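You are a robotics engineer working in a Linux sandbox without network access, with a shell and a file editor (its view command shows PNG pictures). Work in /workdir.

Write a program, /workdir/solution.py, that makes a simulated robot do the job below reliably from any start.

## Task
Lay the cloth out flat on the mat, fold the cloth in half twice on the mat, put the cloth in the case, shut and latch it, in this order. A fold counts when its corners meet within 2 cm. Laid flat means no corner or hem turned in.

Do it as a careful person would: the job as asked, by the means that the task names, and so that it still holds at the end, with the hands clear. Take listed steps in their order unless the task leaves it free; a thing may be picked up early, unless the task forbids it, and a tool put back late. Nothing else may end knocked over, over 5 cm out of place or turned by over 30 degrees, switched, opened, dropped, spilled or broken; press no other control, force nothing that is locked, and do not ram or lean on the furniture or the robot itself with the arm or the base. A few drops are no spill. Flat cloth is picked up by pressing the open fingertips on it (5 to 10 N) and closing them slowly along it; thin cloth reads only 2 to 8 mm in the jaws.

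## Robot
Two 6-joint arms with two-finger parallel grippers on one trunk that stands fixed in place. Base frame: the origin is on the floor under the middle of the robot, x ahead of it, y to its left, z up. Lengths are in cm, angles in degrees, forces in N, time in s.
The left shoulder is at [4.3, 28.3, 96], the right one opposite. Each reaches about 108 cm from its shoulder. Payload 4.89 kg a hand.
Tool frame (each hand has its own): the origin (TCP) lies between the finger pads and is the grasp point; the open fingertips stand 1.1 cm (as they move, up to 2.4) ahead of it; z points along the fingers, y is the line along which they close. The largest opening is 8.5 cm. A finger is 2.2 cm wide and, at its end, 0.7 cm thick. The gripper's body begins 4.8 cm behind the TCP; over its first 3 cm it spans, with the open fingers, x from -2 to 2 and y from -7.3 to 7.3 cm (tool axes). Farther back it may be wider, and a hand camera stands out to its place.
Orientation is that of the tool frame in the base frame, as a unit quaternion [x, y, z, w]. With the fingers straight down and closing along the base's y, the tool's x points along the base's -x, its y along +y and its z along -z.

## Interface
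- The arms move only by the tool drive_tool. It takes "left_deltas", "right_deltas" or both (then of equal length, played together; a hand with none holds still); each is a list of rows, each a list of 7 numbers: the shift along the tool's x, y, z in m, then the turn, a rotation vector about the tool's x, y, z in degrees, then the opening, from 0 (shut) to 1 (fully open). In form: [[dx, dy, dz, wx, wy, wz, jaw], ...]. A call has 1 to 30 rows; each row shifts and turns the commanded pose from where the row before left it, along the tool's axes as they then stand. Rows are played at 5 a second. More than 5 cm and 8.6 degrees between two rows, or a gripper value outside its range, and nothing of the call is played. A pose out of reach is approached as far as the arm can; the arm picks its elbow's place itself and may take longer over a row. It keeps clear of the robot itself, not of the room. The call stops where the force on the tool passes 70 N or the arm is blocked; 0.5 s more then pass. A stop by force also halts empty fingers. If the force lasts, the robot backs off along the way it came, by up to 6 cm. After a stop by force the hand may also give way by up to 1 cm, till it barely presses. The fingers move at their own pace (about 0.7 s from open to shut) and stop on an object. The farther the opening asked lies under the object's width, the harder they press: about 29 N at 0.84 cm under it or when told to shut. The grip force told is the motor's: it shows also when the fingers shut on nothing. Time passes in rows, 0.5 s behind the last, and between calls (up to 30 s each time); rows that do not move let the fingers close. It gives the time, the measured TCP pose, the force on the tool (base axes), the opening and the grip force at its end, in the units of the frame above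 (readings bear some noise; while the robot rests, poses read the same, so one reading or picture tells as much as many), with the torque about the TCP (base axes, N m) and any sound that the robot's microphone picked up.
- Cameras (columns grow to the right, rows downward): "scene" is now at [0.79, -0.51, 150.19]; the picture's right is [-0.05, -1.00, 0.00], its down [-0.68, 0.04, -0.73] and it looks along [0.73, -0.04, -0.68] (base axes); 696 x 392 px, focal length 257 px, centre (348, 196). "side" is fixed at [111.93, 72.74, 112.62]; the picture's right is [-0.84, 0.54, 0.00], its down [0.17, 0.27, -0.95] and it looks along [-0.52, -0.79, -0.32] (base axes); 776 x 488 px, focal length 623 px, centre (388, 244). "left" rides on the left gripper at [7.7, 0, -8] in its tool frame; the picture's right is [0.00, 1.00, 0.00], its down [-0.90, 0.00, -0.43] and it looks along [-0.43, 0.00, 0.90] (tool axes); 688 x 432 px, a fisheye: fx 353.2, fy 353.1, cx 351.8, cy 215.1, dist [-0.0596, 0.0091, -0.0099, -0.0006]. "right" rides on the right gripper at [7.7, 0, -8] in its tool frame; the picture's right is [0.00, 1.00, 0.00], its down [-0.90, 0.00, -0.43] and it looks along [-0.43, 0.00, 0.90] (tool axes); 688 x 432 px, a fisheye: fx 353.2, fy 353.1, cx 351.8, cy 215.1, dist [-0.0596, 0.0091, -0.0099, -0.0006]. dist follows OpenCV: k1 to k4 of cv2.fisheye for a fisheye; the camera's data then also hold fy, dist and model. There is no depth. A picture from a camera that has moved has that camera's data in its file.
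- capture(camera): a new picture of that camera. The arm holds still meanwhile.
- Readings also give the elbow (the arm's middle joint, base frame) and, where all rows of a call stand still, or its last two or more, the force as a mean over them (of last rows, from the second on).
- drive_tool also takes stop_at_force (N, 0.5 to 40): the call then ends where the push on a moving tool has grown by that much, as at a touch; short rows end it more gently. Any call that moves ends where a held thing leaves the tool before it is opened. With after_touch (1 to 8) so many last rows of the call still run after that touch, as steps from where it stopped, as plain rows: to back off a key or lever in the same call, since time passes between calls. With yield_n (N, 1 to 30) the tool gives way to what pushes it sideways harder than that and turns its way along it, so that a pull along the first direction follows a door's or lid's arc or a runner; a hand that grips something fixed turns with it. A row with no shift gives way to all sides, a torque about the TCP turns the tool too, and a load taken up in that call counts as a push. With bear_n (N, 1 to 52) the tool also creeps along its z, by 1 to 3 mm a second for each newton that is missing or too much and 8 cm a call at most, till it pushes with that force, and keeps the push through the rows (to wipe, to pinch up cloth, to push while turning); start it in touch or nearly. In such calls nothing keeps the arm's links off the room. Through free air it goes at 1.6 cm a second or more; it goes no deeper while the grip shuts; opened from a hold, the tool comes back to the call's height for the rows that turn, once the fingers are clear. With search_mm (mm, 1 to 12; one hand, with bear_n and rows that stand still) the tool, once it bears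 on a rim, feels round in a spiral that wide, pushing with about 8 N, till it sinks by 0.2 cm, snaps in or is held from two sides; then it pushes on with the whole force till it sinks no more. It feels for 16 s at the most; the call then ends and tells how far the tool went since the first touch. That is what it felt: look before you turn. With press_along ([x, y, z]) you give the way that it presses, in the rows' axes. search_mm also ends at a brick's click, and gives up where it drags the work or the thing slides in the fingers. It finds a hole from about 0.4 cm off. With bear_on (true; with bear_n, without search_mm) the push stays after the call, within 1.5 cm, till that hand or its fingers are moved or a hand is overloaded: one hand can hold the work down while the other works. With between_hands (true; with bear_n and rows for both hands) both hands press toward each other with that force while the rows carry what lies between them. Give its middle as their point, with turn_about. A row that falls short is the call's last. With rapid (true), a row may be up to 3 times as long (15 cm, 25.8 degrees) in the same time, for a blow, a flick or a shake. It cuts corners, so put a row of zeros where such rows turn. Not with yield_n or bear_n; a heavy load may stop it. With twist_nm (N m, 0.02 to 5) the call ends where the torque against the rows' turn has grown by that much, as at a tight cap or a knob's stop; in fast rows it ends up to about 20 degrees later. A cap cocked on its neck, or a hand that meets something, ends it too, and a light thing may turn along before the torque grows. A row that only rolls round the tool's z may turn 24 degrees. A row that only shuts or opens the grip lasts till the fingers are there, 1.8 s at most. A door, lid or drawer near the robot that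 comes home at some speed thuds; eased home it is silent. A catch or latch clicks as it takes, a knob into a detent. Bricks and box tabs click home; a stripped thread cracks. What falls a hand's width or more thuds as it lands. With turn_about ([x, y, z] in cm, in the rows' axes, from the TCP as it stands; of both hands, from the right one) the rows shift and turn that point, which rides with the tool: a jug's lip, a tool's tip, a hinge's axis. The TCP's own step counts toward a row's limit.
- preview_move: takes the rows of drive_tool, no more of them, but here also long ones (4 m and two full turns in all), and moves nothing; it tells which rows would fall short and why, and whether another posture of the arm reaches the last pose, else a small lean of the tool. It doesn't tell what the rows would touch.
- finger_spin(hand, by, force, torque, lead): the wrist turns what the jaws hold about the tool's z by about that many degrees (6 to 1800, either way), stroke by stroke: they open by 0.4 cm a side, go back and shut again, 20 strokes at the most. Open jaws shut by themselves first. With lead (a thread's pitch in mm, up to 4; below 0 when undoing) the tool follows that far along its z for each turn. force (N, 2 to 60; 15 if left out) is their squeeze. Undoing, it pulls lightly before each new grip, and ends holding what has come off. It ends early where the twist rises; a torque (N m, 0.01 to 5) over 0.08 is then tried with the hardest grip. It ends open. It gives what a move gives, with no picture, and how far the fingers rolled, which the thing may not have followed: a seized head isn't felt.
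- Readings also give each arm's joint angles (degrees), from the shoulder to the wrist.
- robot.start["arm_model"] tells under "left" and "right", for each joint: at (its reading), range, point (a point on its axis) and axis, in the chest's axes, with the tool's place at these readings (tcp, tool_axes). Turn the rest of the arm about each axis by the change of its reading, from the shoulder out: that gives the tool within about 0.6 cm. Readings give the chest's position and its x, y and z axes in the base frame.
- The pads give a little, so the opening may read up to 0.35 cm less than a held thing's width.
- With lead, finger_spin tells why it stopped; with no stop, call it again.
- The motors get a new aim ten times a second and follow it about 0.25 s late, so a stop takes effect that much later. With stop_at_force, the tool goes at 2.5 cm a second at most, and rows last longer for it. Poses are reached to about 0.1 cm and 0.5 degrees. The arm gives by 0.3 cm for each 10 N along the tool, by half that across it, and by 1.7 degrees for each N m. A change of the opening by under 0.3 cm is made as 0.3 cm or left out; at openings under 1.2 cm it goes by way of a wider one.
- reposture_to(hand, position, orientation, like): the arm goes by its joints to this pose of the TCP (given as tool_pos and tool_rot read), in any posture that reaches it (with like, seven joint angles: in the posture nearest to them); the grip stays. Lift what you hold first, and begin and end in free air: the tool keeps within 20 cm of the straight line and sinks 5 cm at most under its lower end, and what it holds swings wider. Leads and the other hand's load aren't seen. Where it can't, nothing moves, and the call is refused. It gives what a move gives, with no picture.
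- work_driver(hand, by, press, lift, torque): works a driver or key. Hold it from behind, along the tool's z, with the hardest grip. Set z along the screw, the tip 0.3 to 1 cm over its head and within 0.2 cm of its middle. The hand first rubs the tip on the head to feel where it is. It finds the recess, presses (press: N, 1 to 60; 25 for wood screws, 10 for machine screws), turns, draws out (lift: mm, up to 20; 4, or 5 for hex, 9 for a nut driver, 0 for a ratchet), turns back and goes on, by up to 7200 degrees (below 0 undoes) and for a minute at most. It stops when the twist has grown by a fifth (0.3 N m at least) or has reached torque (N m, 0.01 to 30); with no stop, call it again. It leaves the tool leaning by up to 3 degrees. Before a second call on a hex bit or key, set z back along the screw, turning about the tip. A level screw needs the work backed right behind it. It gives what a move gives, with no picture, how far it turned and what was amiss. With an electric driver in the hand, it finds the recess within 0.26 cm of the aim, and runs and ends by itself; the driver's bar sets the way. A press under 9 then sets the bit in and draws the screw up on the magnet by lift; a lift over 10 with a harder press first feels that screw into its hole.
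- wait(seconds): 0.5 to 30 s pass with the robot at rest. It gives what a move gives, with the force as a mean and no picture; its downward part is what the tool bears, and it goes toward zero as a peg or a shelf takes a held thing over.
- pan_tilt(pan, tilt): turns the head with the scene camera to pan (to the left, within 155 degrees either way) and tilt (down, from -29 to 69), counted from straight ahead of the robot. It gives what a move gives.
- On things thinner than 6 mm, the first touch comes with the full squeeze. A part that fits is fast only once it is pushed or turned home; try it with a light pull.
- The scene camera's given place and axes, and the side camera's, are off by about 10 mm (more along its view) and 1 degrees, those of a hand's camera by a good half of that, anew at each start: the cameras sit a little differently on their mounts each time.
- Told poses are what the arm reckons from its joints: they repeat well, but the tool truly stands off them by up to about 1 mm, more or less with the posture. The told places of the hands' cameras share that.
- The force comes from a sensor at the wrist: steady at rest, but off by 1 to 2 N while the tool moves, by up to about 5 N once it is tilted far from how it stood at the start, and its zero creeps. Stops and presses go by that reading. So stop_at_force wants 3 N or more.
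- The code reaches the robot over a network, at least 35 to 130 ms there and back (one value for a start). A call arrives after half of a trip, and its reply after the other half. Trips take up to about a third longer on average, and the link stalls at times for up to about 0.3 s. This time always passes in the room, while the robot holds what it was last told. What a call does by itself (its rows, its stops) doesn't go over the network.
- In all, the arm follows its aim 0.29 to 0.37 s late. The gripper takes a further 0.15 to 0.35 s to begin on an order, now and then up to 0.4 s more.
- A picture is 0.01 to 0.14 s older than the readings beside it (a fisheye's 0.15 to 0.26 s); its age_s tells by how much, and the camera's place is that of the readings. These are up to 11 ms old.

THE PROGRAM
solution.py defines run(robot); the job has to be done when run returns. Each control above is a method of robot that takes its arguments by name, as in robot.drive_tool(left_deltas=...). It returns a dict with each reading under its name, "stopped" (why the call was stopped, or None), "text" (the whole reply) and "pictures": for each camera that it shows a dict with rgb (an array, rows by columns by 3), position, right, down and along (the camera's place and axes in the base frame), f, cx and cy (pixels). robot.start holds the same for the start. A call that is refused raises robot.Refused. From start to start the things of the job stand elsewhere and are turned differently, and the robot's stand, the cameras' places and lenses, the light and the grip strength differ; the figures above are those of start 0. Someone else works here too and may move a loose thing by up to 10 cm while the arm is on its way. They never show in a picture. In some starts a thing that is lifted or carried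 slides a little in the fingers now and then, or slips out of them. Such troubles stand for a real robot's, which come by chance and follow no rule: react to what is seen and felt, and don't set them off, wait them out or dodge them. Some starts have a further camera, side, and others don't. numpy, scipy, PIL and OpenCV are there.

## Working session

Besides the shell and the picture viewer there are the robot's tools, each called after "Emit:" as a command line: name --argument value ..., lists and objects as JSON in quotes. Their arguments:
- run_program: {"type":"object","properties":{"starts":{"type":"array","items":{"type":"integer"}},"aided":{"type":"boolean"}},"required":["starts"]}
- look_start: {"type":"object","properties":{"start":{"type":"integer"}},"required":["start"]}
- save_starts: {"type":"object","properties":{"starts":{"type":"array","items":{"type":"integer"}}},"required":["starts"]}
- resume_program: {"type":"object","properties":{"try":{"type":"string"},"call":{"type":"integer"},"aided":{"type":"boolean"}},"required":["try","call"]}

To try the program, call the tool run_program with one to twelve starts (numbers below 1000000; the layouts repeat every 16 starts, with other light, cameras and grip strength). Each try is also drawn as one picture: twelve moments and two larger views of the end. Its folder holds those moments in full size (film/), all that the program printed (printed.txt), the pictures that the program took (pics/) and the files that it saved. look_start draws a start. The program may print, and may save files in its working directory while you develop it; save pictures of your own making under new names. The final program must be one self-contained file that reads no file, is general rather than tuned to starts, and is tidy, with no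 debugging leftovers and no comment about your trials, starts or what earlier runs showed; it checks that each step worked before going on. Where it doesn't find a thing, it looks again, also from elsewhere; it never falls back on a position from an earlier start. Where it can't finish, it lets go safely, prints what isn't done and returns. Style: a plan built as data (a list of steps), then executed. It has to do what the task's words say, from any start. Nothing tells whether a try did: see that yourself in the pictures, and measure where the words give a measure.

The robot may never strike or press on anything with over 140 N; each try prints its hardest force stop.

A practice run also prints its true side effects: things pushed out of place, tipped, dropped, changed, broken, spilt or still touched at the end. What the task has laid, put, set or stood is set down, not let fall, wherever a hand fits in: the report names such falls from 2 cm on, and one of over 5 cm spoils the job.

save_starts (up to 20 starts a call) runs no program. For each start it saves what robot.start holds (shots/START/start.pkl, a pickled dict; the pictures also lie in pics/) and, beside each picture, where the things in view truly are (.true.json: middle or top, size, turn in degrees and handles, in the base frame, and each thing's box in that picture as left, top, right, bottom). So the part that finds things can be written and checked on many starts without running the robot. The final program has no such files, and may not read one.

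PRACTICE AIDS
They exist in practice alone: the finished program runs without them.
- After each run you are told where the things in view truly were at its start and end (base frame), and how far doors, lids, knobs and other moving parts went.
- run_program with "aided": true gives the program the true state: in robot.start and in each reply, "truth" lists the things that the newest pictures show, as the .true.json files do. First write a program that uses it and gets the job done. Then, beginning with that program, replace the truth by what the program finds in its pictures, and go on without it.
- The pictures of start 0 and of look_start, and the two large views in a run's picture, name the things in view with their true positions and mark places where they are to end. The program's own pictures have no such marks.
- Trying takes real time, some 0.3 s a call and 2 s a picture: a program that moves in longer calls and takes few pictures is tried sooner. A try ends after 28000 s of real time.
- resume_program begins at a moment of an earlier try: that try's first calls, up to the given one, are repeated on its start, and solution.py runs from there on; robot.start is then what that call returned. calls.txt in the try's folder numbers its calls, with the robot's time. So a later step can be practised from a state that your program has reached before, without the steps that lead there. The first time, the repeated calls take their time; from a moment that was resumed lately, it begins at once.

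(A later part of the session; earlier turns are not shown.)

```bash
cd /workdir/dev; cat p8_fold.py
```

```text
# ---------------------------------------------------------------- folding and stowing

CREASE_INSET = 2.0             # from the cloth's side to the finger that pinches its middle line
PINCH_HELD = 1.85              # how much of each half a pinch takes into the jaws
END_INSETS = {"left": 1.6, "right": 2.4}    # from the strip's crease and hems to the fingers that take its end
END_HELD = 2.4                 # how far behind the strip's free end those fingers lay the other one
END_ASIDE = 1.4                # and how far from its hems the right ones do
STACK_HELD = 1.8               # how much of the folded cloth is in the jaws on its way to the case
TOW_LENGTH = 11.0              # from the towed corner to the point about which the folded cloth swings
TOW_ANGLE = 50.0               # how far off its diagonal it is pulled while it is to turn
STACK_OVERHANG = 2.15          # how far it is towed over the table's edge


def fold_over(job):
    """Hang the cloth by the edge that is held, trail half of it onto the mat, and lay that edge on the free one."""
    mat, span, hem, y = job.mat, hand_span(job), near_line(job), min(middle_line(job) - 4, 6)
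    far = hem + job.side - 1.5
    hang_abreast(job, (hem + 3, y, job.side + 1, 0), span)
    comb = [(x, y, height, -15) for x, height in combing(job, job.side - END_HELD)]
    carry(job, abreast(job, comb[:2], span), 10); DBG.photo(job); DBG.cloth("hanging"); comb = comb[2:]  #DBG
    carry(job, abreast(job, [*comb, (far, y, 5, 0)], span), 10)
    carry(job, abreast(job, [(hem + 19, y, 8.5, 0), (hem + 13, y, 9.5, 8)], span), 9)

    views = job.eyes.look(*HANDS)
    lower = Shape(job, views, Grid(mat.place(hem, y), (14, 44), 0.1))
    ends = lower.quad()[[0, 3]]
    DBG.cloth("half laid"); DBG.log("ends", ends.ravel(), [job.hands.pose(h)[:3] for h in HANDS]); DBG.top("hemboth", lower.grid, mat.z + 0.2, views, ends)  #DBG
    if abs(distance(*ends) - job.side / 2) > 2.2:
        raise Trouble("the free edge does not lie straight")
    along = unit(ends[0] - ends[1])
    inward = -across(along)
    middle = ends[1] + (END_ASIDE + span / 2) * along + END_HELD * inward
    carry(job, {hand: [hem_pose(job, hand, middle + SIDE[hand] * span / 2 * along + back * inward, height, lean, span, inward)
                       for back, height, lean in ((5, 6.5, 38), (1.2, 3.6, 48), (0, 1.9, 50))] for hand in HANDS}, 7)
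    DBG.cloth("over"); DBG.log("hands", [job.hands.pose(h)[:3] for h in HANDS])  #DBG
    slip_off(job, -inward, *HANDS)
    DBG.photo(job); DBG.cloth("laid")  #DBG
    job.shape = look_at_cloth(job, middle + (job.side / 4 - END_HELD) * inward)


def halves(shape, point, ahead, length):
    """How far the cloth reaches from a point toward the near and the far hem, each about so far away."""
    return np.array([way @ (shape.edge_near(point + length * way, -way) - point) for way in (-ahead, ahead)])


def pinch_middle(job, shape):
    """Pinch the flat cloth at both ends of its middle line, so that both halves are equally long."""
    corners = shape.corners()
    ends = {"left": corners[:2].mean(axis=0), "right": corners[2:].mean(axis=0)}
    along = unit(ends["left"] - ends["right"])
    ahead = -across(along)

    def grips_at(points):
        return {hand: Grip(job, hand, point, ahead, facing=90) for hand, point in points.items()}

    points = {hand: end - SIDE[hand] * CREASE_INSET * along for hand, end in ends.items()}
    for hand, close in look_closely(job, grips_at(points), 36).items():
        outward = SIDE[hand] * along
        point = close.edge_near(ends[hand], -outward) - CREASE_INSET * outward
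        near, far = halves(close, point, ahead, job.side / 2)
        DBG.log("  halves", hand, round(near, 2), round(far, 2), point - points[hand]); DBG.top("middle", close.grid, job.mat.z, close.views, [point])  #DBG
        points[hand] = point + ((far - near) / 2 + 0.1) * ahead    # the near half will lie outside the bend
    grips = grips_at(points)
    close_grips(job, grips)
    DBG.cloth("pinched")  #DBG
    try:
        for hand, view in zip(HANDS, job.eyes.look(*HANDS)):
            point = job.hands.pose(hand)[:2]
            close = Shape(job, [view], Grid(point, 36, 0.1))
            DBG.top("pinched", close.grid, job.mat.z, close.views, [point])  #DBG
            lengths = halves(close, point - 3 * SIDE[hand] * along, ahead, job.side / 2 - 2.3)
            DBG.log("  halves after", hand, point, lengths)  #DBG
            if job.hands.thickness(hand) < 0.175 or np.ptp(lengths) > 0.85 + 0.04 * job.setbacks:
                raise Trouble("the fingers did not take the cloth by its very middle")
    except Trouble:
        put_back(job, grips)
        raise


def by_crease(job, *stations):
    """Routes for both hands on the crease, through stations (x, y, height, turn) over the mat."""
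    span = hand_span(job)
    routes = {hand: [] for hand in HANDS}
    for x, y, height, turn in stations:
        line = heading(job.mat.yaw + 90 + turn)
        steps = {hand: pose(job.mat.place(x, y) + SIDE[hand] * span / 2 * line, job.mat.z + height, job.mat.yaw + 90 + turn)
                 for hand in HANDS}
        leans = [job.hands.arm[hand].within_reach(step, line) - step for hand, step in steps.items()]
        for hand in HANDS:
            routes[hand].append(steps[hand] + sum(leans))    # leaning alike keeps the wrists apart
    return routes


def fold_first(job):
    """Lift the cloth by its middle line, so that it hangs in half, and trail it onto the mat."""
    shape = current_shape(job)
    pinch_middle(job, shape)
    (x, y), hem, drop = job.mat.local(shape.middle), near_line(job), job.side / 2 - PINCH_HELD
    line = middle_line(job) / 3
    carry(job, by_crease(job, (x, y, drop + 2, 0)), 8)
    DBG.cloth("lifted"); DBG.photo(job)  #DBG
    comb = [(x, line, height, 0) for x, height in combing(job, drop)]
    carry(job, by_crease(job, *comb[:2]), 8); DBG.cloth("before comb"); DBG.photo(job); comb = comb[2:]  #DBG
    carry(job, by_crease(job, *comb, (hem + 16, line, 0.8, 0)), 8)
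    job.hands.wait(1.5)
    DBG.cloth("fold 1"); DBG.photo(job)  #DBG
    turn_strip(job)


def strip_line(job):
    """The y in the mat's axes at which the strip is laid end on, so that the left hand reaches its far end upright."""
    return np.interp(job.mat.place(job.brink, 0)[0], (58, 63), (14, 19)) - job.mat.centre[1]


def turn_strip(job):
    """Lift the strip by its crease, turn it end on with the better smoothed half below, and draw that end over the edge."""
    hands, drop = job.hands, job.side / 2 - PINCH_HELD
    x, y = job.mat.local((hands.pose("left") + hands.pose("right"))[:2] / 2)
    inner, outer = job.brink + 0.7 + job.side / 2, job.brink - OVERHANG + 0.2 + job.side / 2
    line = strip_line(job) + job.side / 4 - PINCH_HELD
    lifted, hanging = np.array([x - 2, y, drop + 2, 0]), np.array([inner, line - 22, drop + 1.5, -90])
    carry(job, by_crease(job, (x, y, 5, 0), lifted), 8)
    DBG.cloth("lifted"); DBG.photo(job)  #DBG
    carry(job, by_crease(job, *np.linspace(lifted, hanging, 7)[1:]), 10)
    DBG.cloth("turned"); DBG.photo(job)  #DBG
    grazing = ((21.5, drop - 0.1), (15.9, drop - 1.3), (11, drop - 5), (6.5, 3), (4, 0.8))
    carry(job, by_crease(job, *((inner, line - short, height, -90) for short, height in grazing)), 7)
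    DBG.cloth("down"); DBG.photo(job)  #DBG
    carry(job, by_crease(job, (outer, line, 0.8, -90)), 5)
    DBG.cloth("drawn")  #DBG
    hands.go(by_crease(job, (outer, line + 1.2, 1.0, -90)), 3, dict.fromkeys(HANDS, 3.0))
    hands.go(by_crease(job, (outer, line + 4, 1.6, -90), (outer, line + 4.5, 8, -90)), 6)
    DBG.cloth("released"); DBG.photo(job)  #DBG
    job.rise(*HANDS)


def fold_second(job):
    """Fold the strip's near end onto the far one."""
    places = {hand: strip_line(job) + SIDE[hand] * (job.side / 4 - END_INSETS[hand]) for hand in HANDS}
    job.rest("right")
    job.travel({hand: at_height(route[0], job.mat.z + 12) for hand, route in at_brink(job, places, (7, 2, 5)).items()})
    places, _ = view_overhang(job, places, END_INSETS)
    places["left"] = max(places["left"], places["right"] + 9.3)
    if not any(grip_overhang(job, places, 0.175) for _ in range(2)):
        raise Trouble("the fingers did not get hold of both layers")
    fold_over(job)
    DBG.store("folded", job, job.shape.views)  #DBG
    if corner_spread(job, job.shape, 3) > 1.9 or job.mat.overhang(job.shape.contour).max() > 0:
        raise Trouble("the corners do not meet on the mat")


def tow_to_brink(job, shape):
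    """Tow the folded cloth round by its closed corner, till its first crease juts over the table's edge.

    It follows the hand like a trailer, and no layer shifts.  Give the y of that crease's middle.
    """
    hands, mat = job.hands, job.mat
    corners = shape.corners()
    inward = unit(corners[3] - corners[1])

    def straddle(corner):
        return {"right": Grip(job, "right", corner + 1.5 * inward, across(inward), 6.2, facing=45)}

    close = look_closely(job, straddle(corners[1]))["right"]
    if close.gaps(corners[1:2])[0] > 1.8 or close.tip_near(corners[1], 3.0) is None:
        raise Trouble("the cloth is no longer where it was")
    grips = straddle(corners[1])
    if not close_grips(job, grips):
        put_back(job, grips)
        raise Trouble("the fingers did not get hold of the corner")
    point, route = grips["right"].point, []
    yaws, turn = np.linspace(grips["right"].yaw, mat.yaw + 140, 9, retstep=True)
    for yaw in yaws[1:]:
        point = point + heading(yaw - turn / 2 + TOW_ANGLE) * np.radians(turn) * TOW_LENGTH / heading(TOW_ANGLE)[1]
        route.append(pose(point, mat.z + 0.6, yaw))
    slant = mat.place(-1, 0.7) - mat.place(0, 0)    # pulled this way, it hardly turns
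    point = point + (mat.local(point)[0] - job.brink - 3) * slant
    carry(job, {"right": [*route, pose(point, mat.z + 0.6, mat.yaw + 136)]}, 6)
    for overhang in (STACK_OVERHANG / 2, STACK_OVERHANG):
        crease = mat.place(*(mat.local(point) + (-1.1, 1.1 - job.side / 4)))
        close = Shape(job, job.eyes.look("right"), Grid(crease, 12, 0.1), mat.z + 0.3)
        x, y = mat.local(close.edge_near(crease, heading(mat.yaw)))
        point = point + (x - job.brink + overhang) * slant
        DBG.top("crease", close.grid, mat.z + 0.3, close.views, [crease, mat.place(x, y)]); DBG.cloth("near brink"); DBG.log("crease at", round(job.brink - x, 2))  #DBG
        carry(job, {"right": pose(point, mat.z + 0.6, mat.yaw + 136)}, 4)
    hands.play({"right": [hands.pose("right")] * 4}, {"right": [1.5, 3, 4.5, 6]})
    hands.go({"right": shifted(hands.pose("right"), z=9)})
    DBG.cloth("towed"); DBG.photo(job)  #DBG
    return y + 1


def take_stack(job, y):
    """Take all layers of the folded cloth by the crease that juts over the table's edge, and let it hang."""
    places = {"right": y}
    job.hands.go({"right": at_height(at_brink(job, places, (7, 2, 5))["right"][0], job.mat.z + 10)})
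    places, _ = view_overhang(job, places, {"right": job.side / 4})
    if not any(grip_overhang(job, places, height=0.5) for _ in range(2)):
        raise Trouble("the fingers did not get hold of the folded cloth")
    ahead = heading(job.mat.yaw)
    carry(job, {"right": [pose(job.mat.place(job.brink + x, places["right"]), job.mat.z + height, job.mat.yaw + 90, lean * ahead)
                          for x, height, lean in ((2, 6, 42), (7, 11, 15), (10, 16, 0))]}, 8)
    DBG.cloth("hanging"); DBG.photo(job)  #DBG


def lay_in_case(job):
    """Trail the hanging cloth over the far wall into the case, and wipe the held edge down."""
    hands = job.hands

    def inside(back, height, lean=0.0):
        tail = heading(job.case.yaw - 90)
        return pose(job.case.centre + back * tail, job.case.z + 0.4 + height, wrap(job.case.yaw - 180), lean * tail)

    start = STACK_HELD + 0.6 - job.side / 4
    carry(job, {"right": [at_height(hands.pose("right"), job.safe_z - 6), at_height(inside(12, 0), job.safe_z - 6)]})
    if not case_is_in_place(job):
        find_case(job)
        carry(job, {"right": [at_height(inside(12, 0), job.safe_z)]})
    carry(job, {"right": [inside(12, 14.5, 5), inside(start + 6.5, 8.5, 15)]}, 7)
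    DBG.photo(job); DBG.cloth("over the wall")  #DBG
    carry(job, {"right": [inside(start + 2, 5, 18), inside(start, 1.3, 14)]}, 6)
    DBG.photo(job); DBG.cloth("set down")  #DBG
    hands.go({"right": inside(start - 0.5, 1.5, 9)}, 3, {"right": 1.6})
    hands.go({"right": [inside(start - 1.5, 1.8, 0), inside(start - 1.5, 9)]}, 5)
    DBG.photo(job)  #DBG


def stow_cloth(job):
    """Put the folded cloth in the case."""
    shape = current_shape(job)
    job.rest("left")
    find_case(job)
    take_stack(job, tow_to_brink(job, shape))
    lay_in_case(job)
    case, views = job.case, []
    for turn in (180, 90):
        job.travel({"right": job.view_pose(case.centre, 30, wrap(case.yaw - turn))}, {"right": FULL_OPENING})
        views += job.eyes.look("right")
    shape = Shape(job, views, Grid(case.centre, 30, 0.12), case.z + 0.6)
    DBG.cloth("stowed"); DBG.store("stowed", job, views); DBG.top("stowed", shape.grid, case.z + .6, shape.views, [], [case.box_corners()[[0, 2, 6, 4]]])  #DBG
    if shape.area < 0.15 * job.side ** 2 or outside_hull(shape.contour, case.box_corners()[:, :2]).max() > 0.5:
        raise Trouble("the cloth does not lie in the case")
    if corner_spread(job, shape, 1) > 2.5:
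        raise Trouble("the cloth has come unfolded in the case")
```

```bash
cd /workdir/dev; cat p9_case.py; cat dbg.py; cat e54.py; cat build.py
```

```text
# ---------------------------------------------------------------- handling the case

def case_is_in_place(job):
    """Whether the right hand's camera shows the case where it was last seen."""
    view = job.eyes.look("right")[0]
    rays = case_outline(view)
    share = np.mean(np.abs(case_misfit(job.case, [(view, rays)])) < 0.8) if len(rays) > 20 else 0.0
    DBG.log("in place?", round(share, 2), len(rays))  #DBG
    if share < 0.6: DBG.save("moved", view.picture["rgb"][:, :, ::-1])  #DBG
    return share >= 0.5


def check_case_in_place(job):
    if not case_is_in_place(job):
        raise Trouble("the case has been moved")


def carrying_route(job, goal):
    """Poses of the right hand, on a side wall, that take the case from its place to a goal."""
    case, arm = job.case, job.hands.arm["right"]
    turn = wrap(goal.yaw - case.yaw)
    options = []
    for turn in (turn, turn - np.copysign(360, turn)):
        shares = np.linspace(0, 1, 3 + int(abs(turn) / 15))
        cases = [replace(case, centre=case.centre + share * (goal.centre - case.centre), yaw=case.yaw + share * turn)
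                 for share in shares]
        for wall in (-1, 1):
            for front, flip in ((-1.0, 180), (1.0, 0)):
                route = [pose(stage.place(front, wall * (CASE_HALF - 0.15)), case.z + 3.0,
                              wrap(case.yaw + flip) + share * turn) for stage, share in zip(cases, shares)]
                if arm.can_follow(route):
                    room = min(arm.clearance(shifted(step, z=up), stage.lid_surface())
                               for step, stage in zip(route, cases) for up in (0, 6, 12))
                    options.append((min(room, 3) - abs(turn) / 200, room, route))
    DBG.log("carry options", [round(o[1], 1) for o in options])  #DBG
    if not options or max(option[1] for option in options) < 0:
        return None
    return max(options, key=lambda option: option[0])[2]


def move_case(job, goal):
    """Carry the open case by a side wall, just clear of the table, and set it down at the goal."""
    hands = job.hands
    for _ in range(4):
        if distance(job.case.centre, goal.centre) < 2.5 and abs(wrap(job.case.yaw - goal.yaw)) < 12:
            return
        halfway = replace(goal, yaw=job.case.yaw + wrap(goal.yaw - job.case.yaw) / 2)
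        stage, route = next(((stage, route) for stage in (goal, halfway) if (route := carrying_route(job, stage))),
                            (None, None))
        if route is None:
            raise Trouble("the hand cannot take the case")
        job.travel({"right": shifted(route[0], z=9)}, {"right": 5.0})
        check_case_in_place(job)
        hands.go({"right": shifted(route[0], z=4)}, openings={"right": 3.0})
        if hands.touch({"right": route[0]}, 5.0):
            raise Trouble("the fingers met the case's rim")
        job.home = job.home or job.case
        hands.set_opening({"right": 0})
        hands.go({"right": shifted(route[0], z=0.9)}, 4)
        if hands.holds("right"):
            hands.go({"right": [shifted(step, z=0.9) for step in route[1:]]}, 10)
            hands.touch({"right": route[-1]}, 8.0)
            job.case = replace(job.case, centre=stage.centre, yaw=stage.yaw)
        hands.set_opening({"right": 3.0})
        find_case(job)
    raise Trouble("the case did not get to its place")


def clear_mat(job):
    """Set the case aside, its lid turned away, so that the hands have room over the mat."""
    job.rest("left")
    find_case(job)
    move_case(job, replace(job.case, centre=job.mat.place(-5, -45), yaw=job.mat.yaw + 90))


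def return_case(job):
    """Put the case back where it stood."""
    job.rest("left")
    find_case(job, free_lid=True)
    move_case(job, job.home or job.case)


LID_GAP = 2.8                  # the jaws' opening round the lid


def lid_route(case, corner, swing, flip):
    """Poses with the jaws loosely round a front corner of the lid, from open to nearly shut.

    The hand leans ever more toward the given side, so that the lid rests on the lower finger.
    """
    outward = heading(case.yaw + corner * swing)
    route = []
    for angle in np.linspace(case.lid - 3.5, 3, 12):
        lean = np.radians(np.clip(92 - angle, 0, 48))
        along = np.append(-np.sin(lean) * outward, -np.cos(lean))
        spot = case.on_lid(LID_LENGTH - 1.4, corner * (CASE_HALF - 1.4), 0, angle)
        normal = case.on_lid(0, 0, 1, angle) - case.on_lid(0, 0, 0, angle)
        closing = unit(normal - (normal @ along) * along)
        axes = np.column_stack([np.cross(flip * closing, along), flip * closing, along])
        route.append(pose_of(spot + closing * LID_GAP / 2 - TIP * along, axes))
    route = np.array(route)
    route[:, 3] = np.degrees(np.unwrap(np.radians(route[:, 3])))
    return [*route, shifted(route[-1], *(3.5 * outward))]


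def shut_lid(job):
    """Tip the lid over and ease it down."""
    hands = job.hands
    find_case(job, free_lid=True)
    if job.case.lid > 70:
        routes = (lid_route(job.case, corner, swing, flip)
                  for swing in (0, 45, 90, 120) for corner in (-1, 1) for flip in (-1, 1))
        route = next(filter(hands.arm["right"].can_follow, routes), None)
        if route is None:
            raise Trouble("the lid is out of reach")
        job.travel({"right": shifted(route[0], z=5)}, {"right": LID_GAP})
        check_case_in_place(job)
        if hands.touch({"right": route[0]}):
            raise Trouble("the fingers met the lid's edge")
        hands.go({"right": route[1:-2]}, 10)
        hands.go({"right": route[-2:]}, 3)
        DBG.log("lid sounds", hands.heard("thud"))  #DBG
        job.case = replace(job.case, lid=0.0)
        find_case(job, free_lid=True)
    if job.case.lid > 5:
        raise Trouble("the lid is not shut")
    job.case = replace(job.case, lid=0.0)


def latch_is_shut(job):
    """Whether, seen from above, the yellow latch lies flat against the case's front."""
    case = job.case
    point = case.place(LATCH_FRONT + 1)[:2]
    yaw = wrap(case.yaw - 90, 180)
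    job.travel({"right": job.view_pose(point, 18, yaw)}, {"right": FULL_OPENING})
    view = job.eyes.look("right")[0]
    grid = Grid(point, 10, 0.1)
    yellow = grid.points[largest_patch(view.from_above(grid, case.z + LATCH_HEIGHT + 1) == YELLOW)]
    if len(yellow) < 50:
        raise Trouble("the latch is not where it was")
    reach = np.percentile((yellow - case.centre) @ heading(case.yaw), 99)
    DBG.log("latch reach", round(reach, 2), DBG.truth.get("case latch", {}).get("now")); DBG.top("latch", grid, case.z + LATCH_HEIGHT + 1, [view])  #DBG
    return reach < LATCH_FRONT + LATCH_LENGTH / 2


def shut_latch(job):
    """Sweep the shut fingers up along the latch's tip until it clicks home."""
    hands, arm = job.hands, job.hands.arm["right"]
    if latch_is_shut(job):
        return
    case = job.case
    yaw = wrap(case.yaw, 180)
    start = arm.within_reach(pose(case.place(LATCH_FRONT + LATCH_LENGTH + 2.4), case.z + 0.9, yaw), heading(yaw))
    start[:2] += 2 * np.radians(start[4:])
    inward = -heading(case.yaw)
    job.travel({"right": shifted(start, *-inward, z=8)}, {"right": 0})
    check_case_in_place(job)
    hands.go({"right": [shifted(start, *-inward), start]}, 6)
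    hands.trace({"right": [shifted(start, *(3.8 * inward), z=3.9)]}, 2)
    DBG.log("click", hands.heard("click"))  #DBG
    hands.go({"right": shifted(start, z=7)}, 8)
    find_case(job)
    if not latch_is_shut(job):
        raise Trouble("the latch did not take")


# ---------------------------------------------------------------- the plan

def withdraw(job):
    job.rest(*HANDS)


PLAN = [
    # what is to be done, how, and from which step to go on after a setback
    ("find the mat", survey_mat, survey_mat),
    ("find the table's edge", survey_brink, survey_brink),
    ("make room on the mat", clear_mat, clear_mat),
    ("lay the cloth out flat", spread_cloth, spread_cloth),
    ("fold the cloth once", fold_first, spread_cloth),
    ("fold the cloth again", fold_second, spread_cloth),
    ("put the cloth in the case", stow_cloth, spread_cloth),
    ("put the case back", return_case, return_case),
    ("shut the lid", shut_lid, shut_lid),
    ("latch the lid", shut_latch, shut_lid),
    ("bring the hands clear", withdraw, withdraw),
]
MOST_SETBACKS = 12


def release_safely(job):
    """Bring the free hands clear, lay whatever is still held on the mat, and let go."""
    hands = job.hands
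    for order in (-1, 1, -1):
        try:
            for hand in sorted(set(HANDS) - set(hands.busy()), key=lambda hand: order * hands.pose(hand)[2]):
                job.rest(hand)
            if hands.busy():
                lay_on_mat(job)
            return
        except (Trouble, job.robot.Refused) as trouble:
            print(f"While letting go: {trouble}.")
            DBG.log("RELEASE", trouble)  #DBG


def execute(job, index=0):
    """Work through the plan; after a setback, go on from the step that mends it."""
    actions = [action for _, action, _ in PLAN]
    while index < len(PLAN):
        name, action, mending = PLAN[index]
        DBG.state(job, str(index)); DBG.log("STEP", name)  #DBG
        if DBG.stop(index): return  #DBG
        try:
            action(job)
            index, job.retries = index + 1, 0
            index = DBG.next(index)  #DBG
        except (Trouble, job.robot.Refused) as trouble:
            print(f"Setback in '{name}': {trouble}.")
            DBG.log("TROUBLE", trouble)  #DBG
            job.setbacks += 1
            job.retries += 1
            index = actions.index(mending)
            release_safely(job)
            if job.setbacks > MOST_SETBACKS:
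                print("Not done: " + "; ".join(name for name, _, _ in PLAN[index:]) + ".")
                return
            if DBG.give_up(job.setbacks): return  #DBG
    DBG.cloth("end")  #DBG
    print("The cloth is folded and in the case, which is shut and latched.")


def run(robot):
    robot = DBG.wrap(robot)  #DBG
    execute(Job(robot))
import os, pickle, time
np.set_printoptions(precision=2, suppress=True, linewidth=200)
class TimeUp(Exception): pass
def pick():
    for i in range(999):
        try: os.close(os.open('/tmp/lock%d'%i,os.O_CREAT|os.O_EXCL)); return i
        except FileExistsError: pass
class _Debug:
    def __init__(s): s.f=None; s.n=0; s.views=[]; s.t=0; s.truth={}; s.t0=time.time(); s.calls=0
    def log(s,*a):
        if s.f is None: s.f=open('log.txt','w')
        print('[%d %.0fs]'%(s.calls,s.t),*a,file=s.f,flush=True)
    def drive(s,h,opt):
        r=h.reading; s.t=r['time_s']
        extra=[l for l in r['text'].split('\n') if any(w in l for w in ('sound','heard','click','thud','short'))]
        s.log('  drive',opt or '',' | '.join('%s %s w%.2f F%s'%(k[0],np.round(h.pose(k),1),h.width(k),np.round(h.force(k),1)) for k in HANDS),(r['stopped'] or '')[:90],extra or '')
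    def view(s,v):
        s.log('  view',v.camera,len(s.views)); s.views.append(v)
        if len(s.views)>12: s.views[-13]=None
        pickle.dump((v.camera,v.picture,v.tool_axes,v.position,v.axes,dict(s.truth)),open('view%03d.pkl'%(len(s.views)-1),'wb')) if s.keep else None
    keep=False
    def store(s,name,job,views):
        pickle.dump(dict(views=[(v.camera,v.picture,v.tool_axes,v.position,v.axes,v.kinds) for v in views],truth=dict(s.truth),mat=dict(job.mat.__dict__),case=dict(job.case.__dict__),side=job.side,brink=job.brink),open('%s_%d.pkl'%(name,s.calls),'wb'))
    def wrap(s,robot):
        class W:
            def __getattr__(w,k):
                a=getattr(robot,k)
                if k in('start','Refused'): return a
                def f(**kw):
                    if s.t>s.limit: s.log('TIME LIMIT'); raise TimeUp()
                    r=a(**kw); s.calls+=1
                    for t in r.get('truth') or []: s.truth.setdefault(t['name'],{}).update(t)
                    return r
                return f
        for t in robot.start.get('truth') or []: s.truth.setdefault(t['name'],{}).update(t)
        return W()
    def cloth(s,tag=''):
        t=s.truth.get('cloth')
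        if t: s.log('TRUE cloth',tag,t['own_corners'],'top',t['top_z'],s.gaps())
    def gaps(s):
        t=s.truth.get('cloth')
        if not t: return ''
        K=np.array(t['own_corners']); return 'd01,12,23,30,02,13=%s open %.2f'%(np.round([distance(K[a],K[b]) for a,b in((0,1),(1,2),(2,3),(3,0),(0,2),(1,3))],1),t['lies_open'])
    def save(s,name,img):
        s.n+=1; cv2.imwrite('d%03d_%s.jpg'%(s.n,name),img); s.log('  saved d%03d_%s'%(s.n,name))
    def top(s,name,grid,z,views,marks=(),lines=()):
        ims=[]
        for v in views:
            im=v.from_above(grid,z,np.ascontiguousarray(v.picture['rgb'][:,:,::-1]))
            px=lambda p:tuple(int(round(x)) for x in ((np.asarray(p[:2])-grid.origin)/grid.cell)[::-1])
            for l in lines: cv2.polylines(im,[np.array([px(p) for p in l])],True,(255,255,255),1)
            t=s.truth.get('cloth')
            if t:
                for p in t['own_corners']: cv2.circle(im,px(p),4,(0,255,0),1)
            for p in marks: cv2.drawMarker(im,px(p),(0,0,255),cv2.MARKER_CROSS,9,1)
            ims.append(im[::-1,::-1])
        s.save(name,np.hstack(ims))
    stop_at=99; most=99; limit=1e9
    loop=False
    def next(s,i): return 3 if s.loop and i==7 else i
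    def stop(s,i): return i>=s.stop_at
    def give_up(s,n): return n>=s.most
    def photo(s,job,cam=None):
        if cam: im=job.robot.capture(camera=cam)['pictures'][cam]['rgb'][60:,100:600,::-1]
        else:
            try:
                p=job.robot.capture(camera='side')['pictures']['side']; v=View('side',p); c=np.array(s.truth['cloth']['centre']) if 'cloth' in s.truth else np.append(job.mat.centre,80)
                x,y=np.clip(v.pixels(c).astype(int),(130,130),(640,355)); im=p['rgb'][y-130:y+130,x-130:x+130,::-1]
            except Exception: im=job.robot.capture(camera='scene')['pictures']['scene']['rgb'][20:320,190:500,::-1]
        s.save('photo',np.ascontiguousarray(im))
    def state(s,job,name):
        d={k:v for k,v in job.__dict__.items() if k not in('robot','hands','eyes','shape')}
        for k in('mat','case','home'):
            if d.get(k) is not None: d[k]=dict(d[k].__dict__)
        pickle.dump(dict(d=d,cast=job.eyes.cast,error=job.eyes.error,model=job.robot.start['arm_model'],opening=job.hands.opening,empty=job.hands.empty,calls=s.calls),open('state_%s_%d.pkl'%(name,s.calls),'wb'))
    def load(s,robot,path):
        st=pickle.load(open(path,'rb')); robot.start['arm_model']=st['model']; s.calls=st['calls']
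        if 'left_tool_pos' not in robot.start: robot.start.update(robot.wait(seconds=.5))
        job=Job(robot); job.__dict__.update(st['d'])
        for k,c in(('mat',Mat),('case',Case),('home',Case)):
            if st['d'].get(k) is not None: setattr(job,k,c(**st['d'][k]))
        job.eyes.cast,job.eyes.error=st['cast'],st['error']; job.hands.opening=st['opening']; job.hands.empty=st['empty']
        return job
DBG=_Debug()


def run(robot):
    DBG.limit=1100; DBG.loop=True
    try: execute(Job(DBG.wrap(robot)))
    except TimeUp: print('time up')
import sys,glob,os
os.chdir('/workdir/dev')
final=sys.argv[1]=='final'
parts=sorted(glob.glob('p[0-9]_*.py'))
src=[open(p).read() for p in parts]
if final:
    out=''.join(l for l in ''.join(src).splitlines(True) if '#DBG' not in l).rstrip()+'\n'
    assert 'DBG' not in out
else:
    out=src[0]+open('dbg.py').read()+''.join(src[1:])+'\n'+(open(sys.argv[1]).read() if sys.argv[1]!='lib' else '')
compile(out,'s','exec')
open('/workdir/dev/lib.py' if sys.argv[1]=='lib' else '/workdir/solution.py','w').write(out)
```

```bash
cd /workdir; diff dev_bak9/p7_spread.py dev/p7_spread.py; cat /tmp/t1.py; cat /tmp/s.py; cat dev/off.py; cat /tmp/an5.py
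```

```text
3a4
> CURLED = 1.4                   # a corner that stands so high would double over in the folding
24,25c25,26
<     start, end, y = near_line(job) - 4.5, near_line(job) + drop, middle_line(job)
<     hang_abreast(job, (start, y, drop + 2, 0), min(hand_span(job), longest - 6))
---
>     y = middle_line(job)
>     hang_abreast(job, (job.brink + 4, y, drop + 2, 0), min(hand_span(job), longest - 6))
27c28
<     carry(job, abreast(job, [(start + 3, y, drop - 4, 0), (end - 7, y, 4, 0), (end, y, 1.5, 0)], span), 10)
---
>     carry(job, abreast(job, [(x, y, height, 0) for x, height in (*combing(job, drop), (near_line(job) + drop, 1.5))], span), 10)
135c136,140
<     while not lies_flat(job, shape, leniency=1 + 0.1 * max(len(done) - 4, 0)):
---
>     while True:
>         leniency = 1 + 0.1 * max(len(done) - 4, 0)
>         flat = lies_flat(job, shape, leniency)
>         if flat and corner_rises(job, shape).max() < CURLED * leniency ** 2:
>             break
142c147
<         tucked = done[-1:] == ["ironed"] and any(inward[0] > 0 for _, inward, _ in blunt)
---
>         turn_over = flat or done[-1:] == ["ironed"] and any(inward[0] > 0 for _, inward, _ in blunt)
150c155
<         elif blunt and done[-1:] != ["ironed"]:
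---
>         elif blunt and not flat and done[-1:] != ["ironed"]:
156c161
<         elif distance(*hem) > job.side - 2 and layings[-2:] != ["toward", "toward"] and not tucked:
---
>         elif distance(*hem) > job.side - 2 and layings[-2:] != ["toward", "toward"] and not turn_over:
import sys; sys.path.insert(0,'/workdir/dev')
from off import *
d='/workdir/runs/104_start122'
job=offjob(sorted(glob.glob(d+'/state_3_*.pkl'))[0]); pics=picmap(d)
ims=[]
for c,hand,y in ((151,'left',16.45),(152,'right',-6.45)):
    v=offview(job,pics[c]); mat=job.mat; ahead=heading(mat.yaw); inset=2.2
    point=mat.place(job.brink,y); outward=SIDE[hand]*across(ahead)
    close=Shape(job,[v],DrapedGrid(job,point,(16,12+2*inset),0.1),mat.z-0.1)
    ims+= [v.picture['rgb'][:,:,::-1],pal[v.kinds]]
    try:
        hem=close.edge_near(point-2*ahead,ahead); print(hem-point)
        end=close.edge_near(hem+1.3*ahead+inset*outward,-outward); print(end-point)
        print(close.edge_near(end-inset*outward-1.3*ahead,ahead)-point)
    except Trouble as t: print(hand,t,close.area)
cv2.imwrite('/tmp/m.png',np.vstack([np.hstack(ims[:2]),np.hstack(ims[2:])]))
def sub(f,a,b,n=1):
    s=open(f).read(); assert a in s,(f,a); open(f,'w').write(s.replace(a,b,n))
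import sys; sys.path.insert(0,'/workdir/dev')
from lib import *
import glob,json
from types import SimpleNamespace
pal=np.array([[0,0,0],[90,90,90],[60,100,160],[200,80,30],[0,230,255],[150,160,0]],np.uint8)
def offjob(path):
    st=pickle.load(open(path,'rb')); j=SimpleNamespace(**st['d']); j.st=st
    for k,c in(('mat',Mat),('case',Case),('home',Case)):
        if st['d'].get(k) is not None: setattr(j,k,c(**st['d'][k]))
    return j
def offview(job,f):
    cam=f.split('_')[-1][:-4]; p=json.load(open(f[:-4]+'.json')); p['rgb']=cv2.imread(f)[:,:,::-1]
    A=np.column_stack([p[k] for k in('right','down','along')]); B=np.array([[0,1,0],[-.903,0,-.43],[-.43,0,.903]]).T
    v=View(cam,p,A@B.T if cam in HANDS else None); v.mount(job.st['error'][cam]); v.kinds=classify(p['rgb'],job.st['cast'][cam]); return v
def picmap(d):
    import os
    calls=[int(l.split()[0]) for l in open(d+'/calls.txt') if 'capture' in l]
    pics=sorted((p for p in glob.glob(d+'/pics/*.png') if not os.path.basename(p).startswith('000_')),key=lambda p:int(os.path.basename(p).split('_')[0]))
    if len(calls)!=len(pics): print('mismatch',d,len(calls),len(pics))
    return dict(zip(calls,pics))
import re,sys,glob,numpy as np
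from ast import literal_eval as L
tot=[]
for d in sorted(sum((glob.glob('runs/'+a+'_*') for a in sys.argv[1:]),[])):
    out=[];K=None;dr=[];turn=0
    for l in open(d+'/log.txt'):
        m=re.search(r'TRUE cloth look (\[\[.*?\]\]).*open ([\d.]+)',l)
        if m: K=np.array(L(m[1])); out.append('<%s>'%m[2])
        m=re.search(r'TURN (\S+)',l)
        if m: turn=int(m[1])
        m=re.search(r"GRIP \[\('(\w+)', 0, ([\d.]+), array\(\[ *([-\d.]+) *, *([-\d.]+) *\]\), ([\d.]+)",l)
        if m:
            g=np.array([float(m[3]),float(m[4])]); dg=np.linalg.norm(K[:,:2]-g,axis=1); kg=dg.argmin()
            out.append('%s%d/%d:%s'%(m[1][0],kg,turn,m[5][1:])+('*' if float(m[5])<0.14 else '')+('(%.0f)'%dg.min() if dg.min()>4.5 else ''))
            tot.append((kg%2,dg.min(),float(m[5]),abs(turn)))
        m=re.search(r'\[\d+ (\d+)s\] (STEP|TROUBLE|LENGTH|STRETCHED|FACE|VARIANT|CHOOSE) (.*)',l)
        if m:
            k=m[2]; 
            if k=='STEP': out.append('\n   @%s %s:'%(m[1],m[3])) if any(w in m[3] for w in('cloth',)) else None
            elif k=='TROUBLE': out.append('!!%s!!'%m[3][:45])
            elif k=='FACE': out.append('FACE'+m[3][:m[3].index(']')+1])
            elif k=='CHOOSE': out.append('|')
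            else: out.append(k[0]+m[3].split()[0] if k!='VARIANT' else m[3])
        if 'flat?' in l: out.append('f?')
    print(d[-2:],' '.join(out))
tot=np.array(tot)
for k in range(2):
  for t in (0,45):
    s=tot[(tot[:,0]==k)&(tot[:,1]<4.5)&(tot[:,3]==t)]; print('parity',k,'turn',t,len(s),'miss',(s[:,2]<0.14).sum(),'thick',(s[:,2]>0.3).sum())
```

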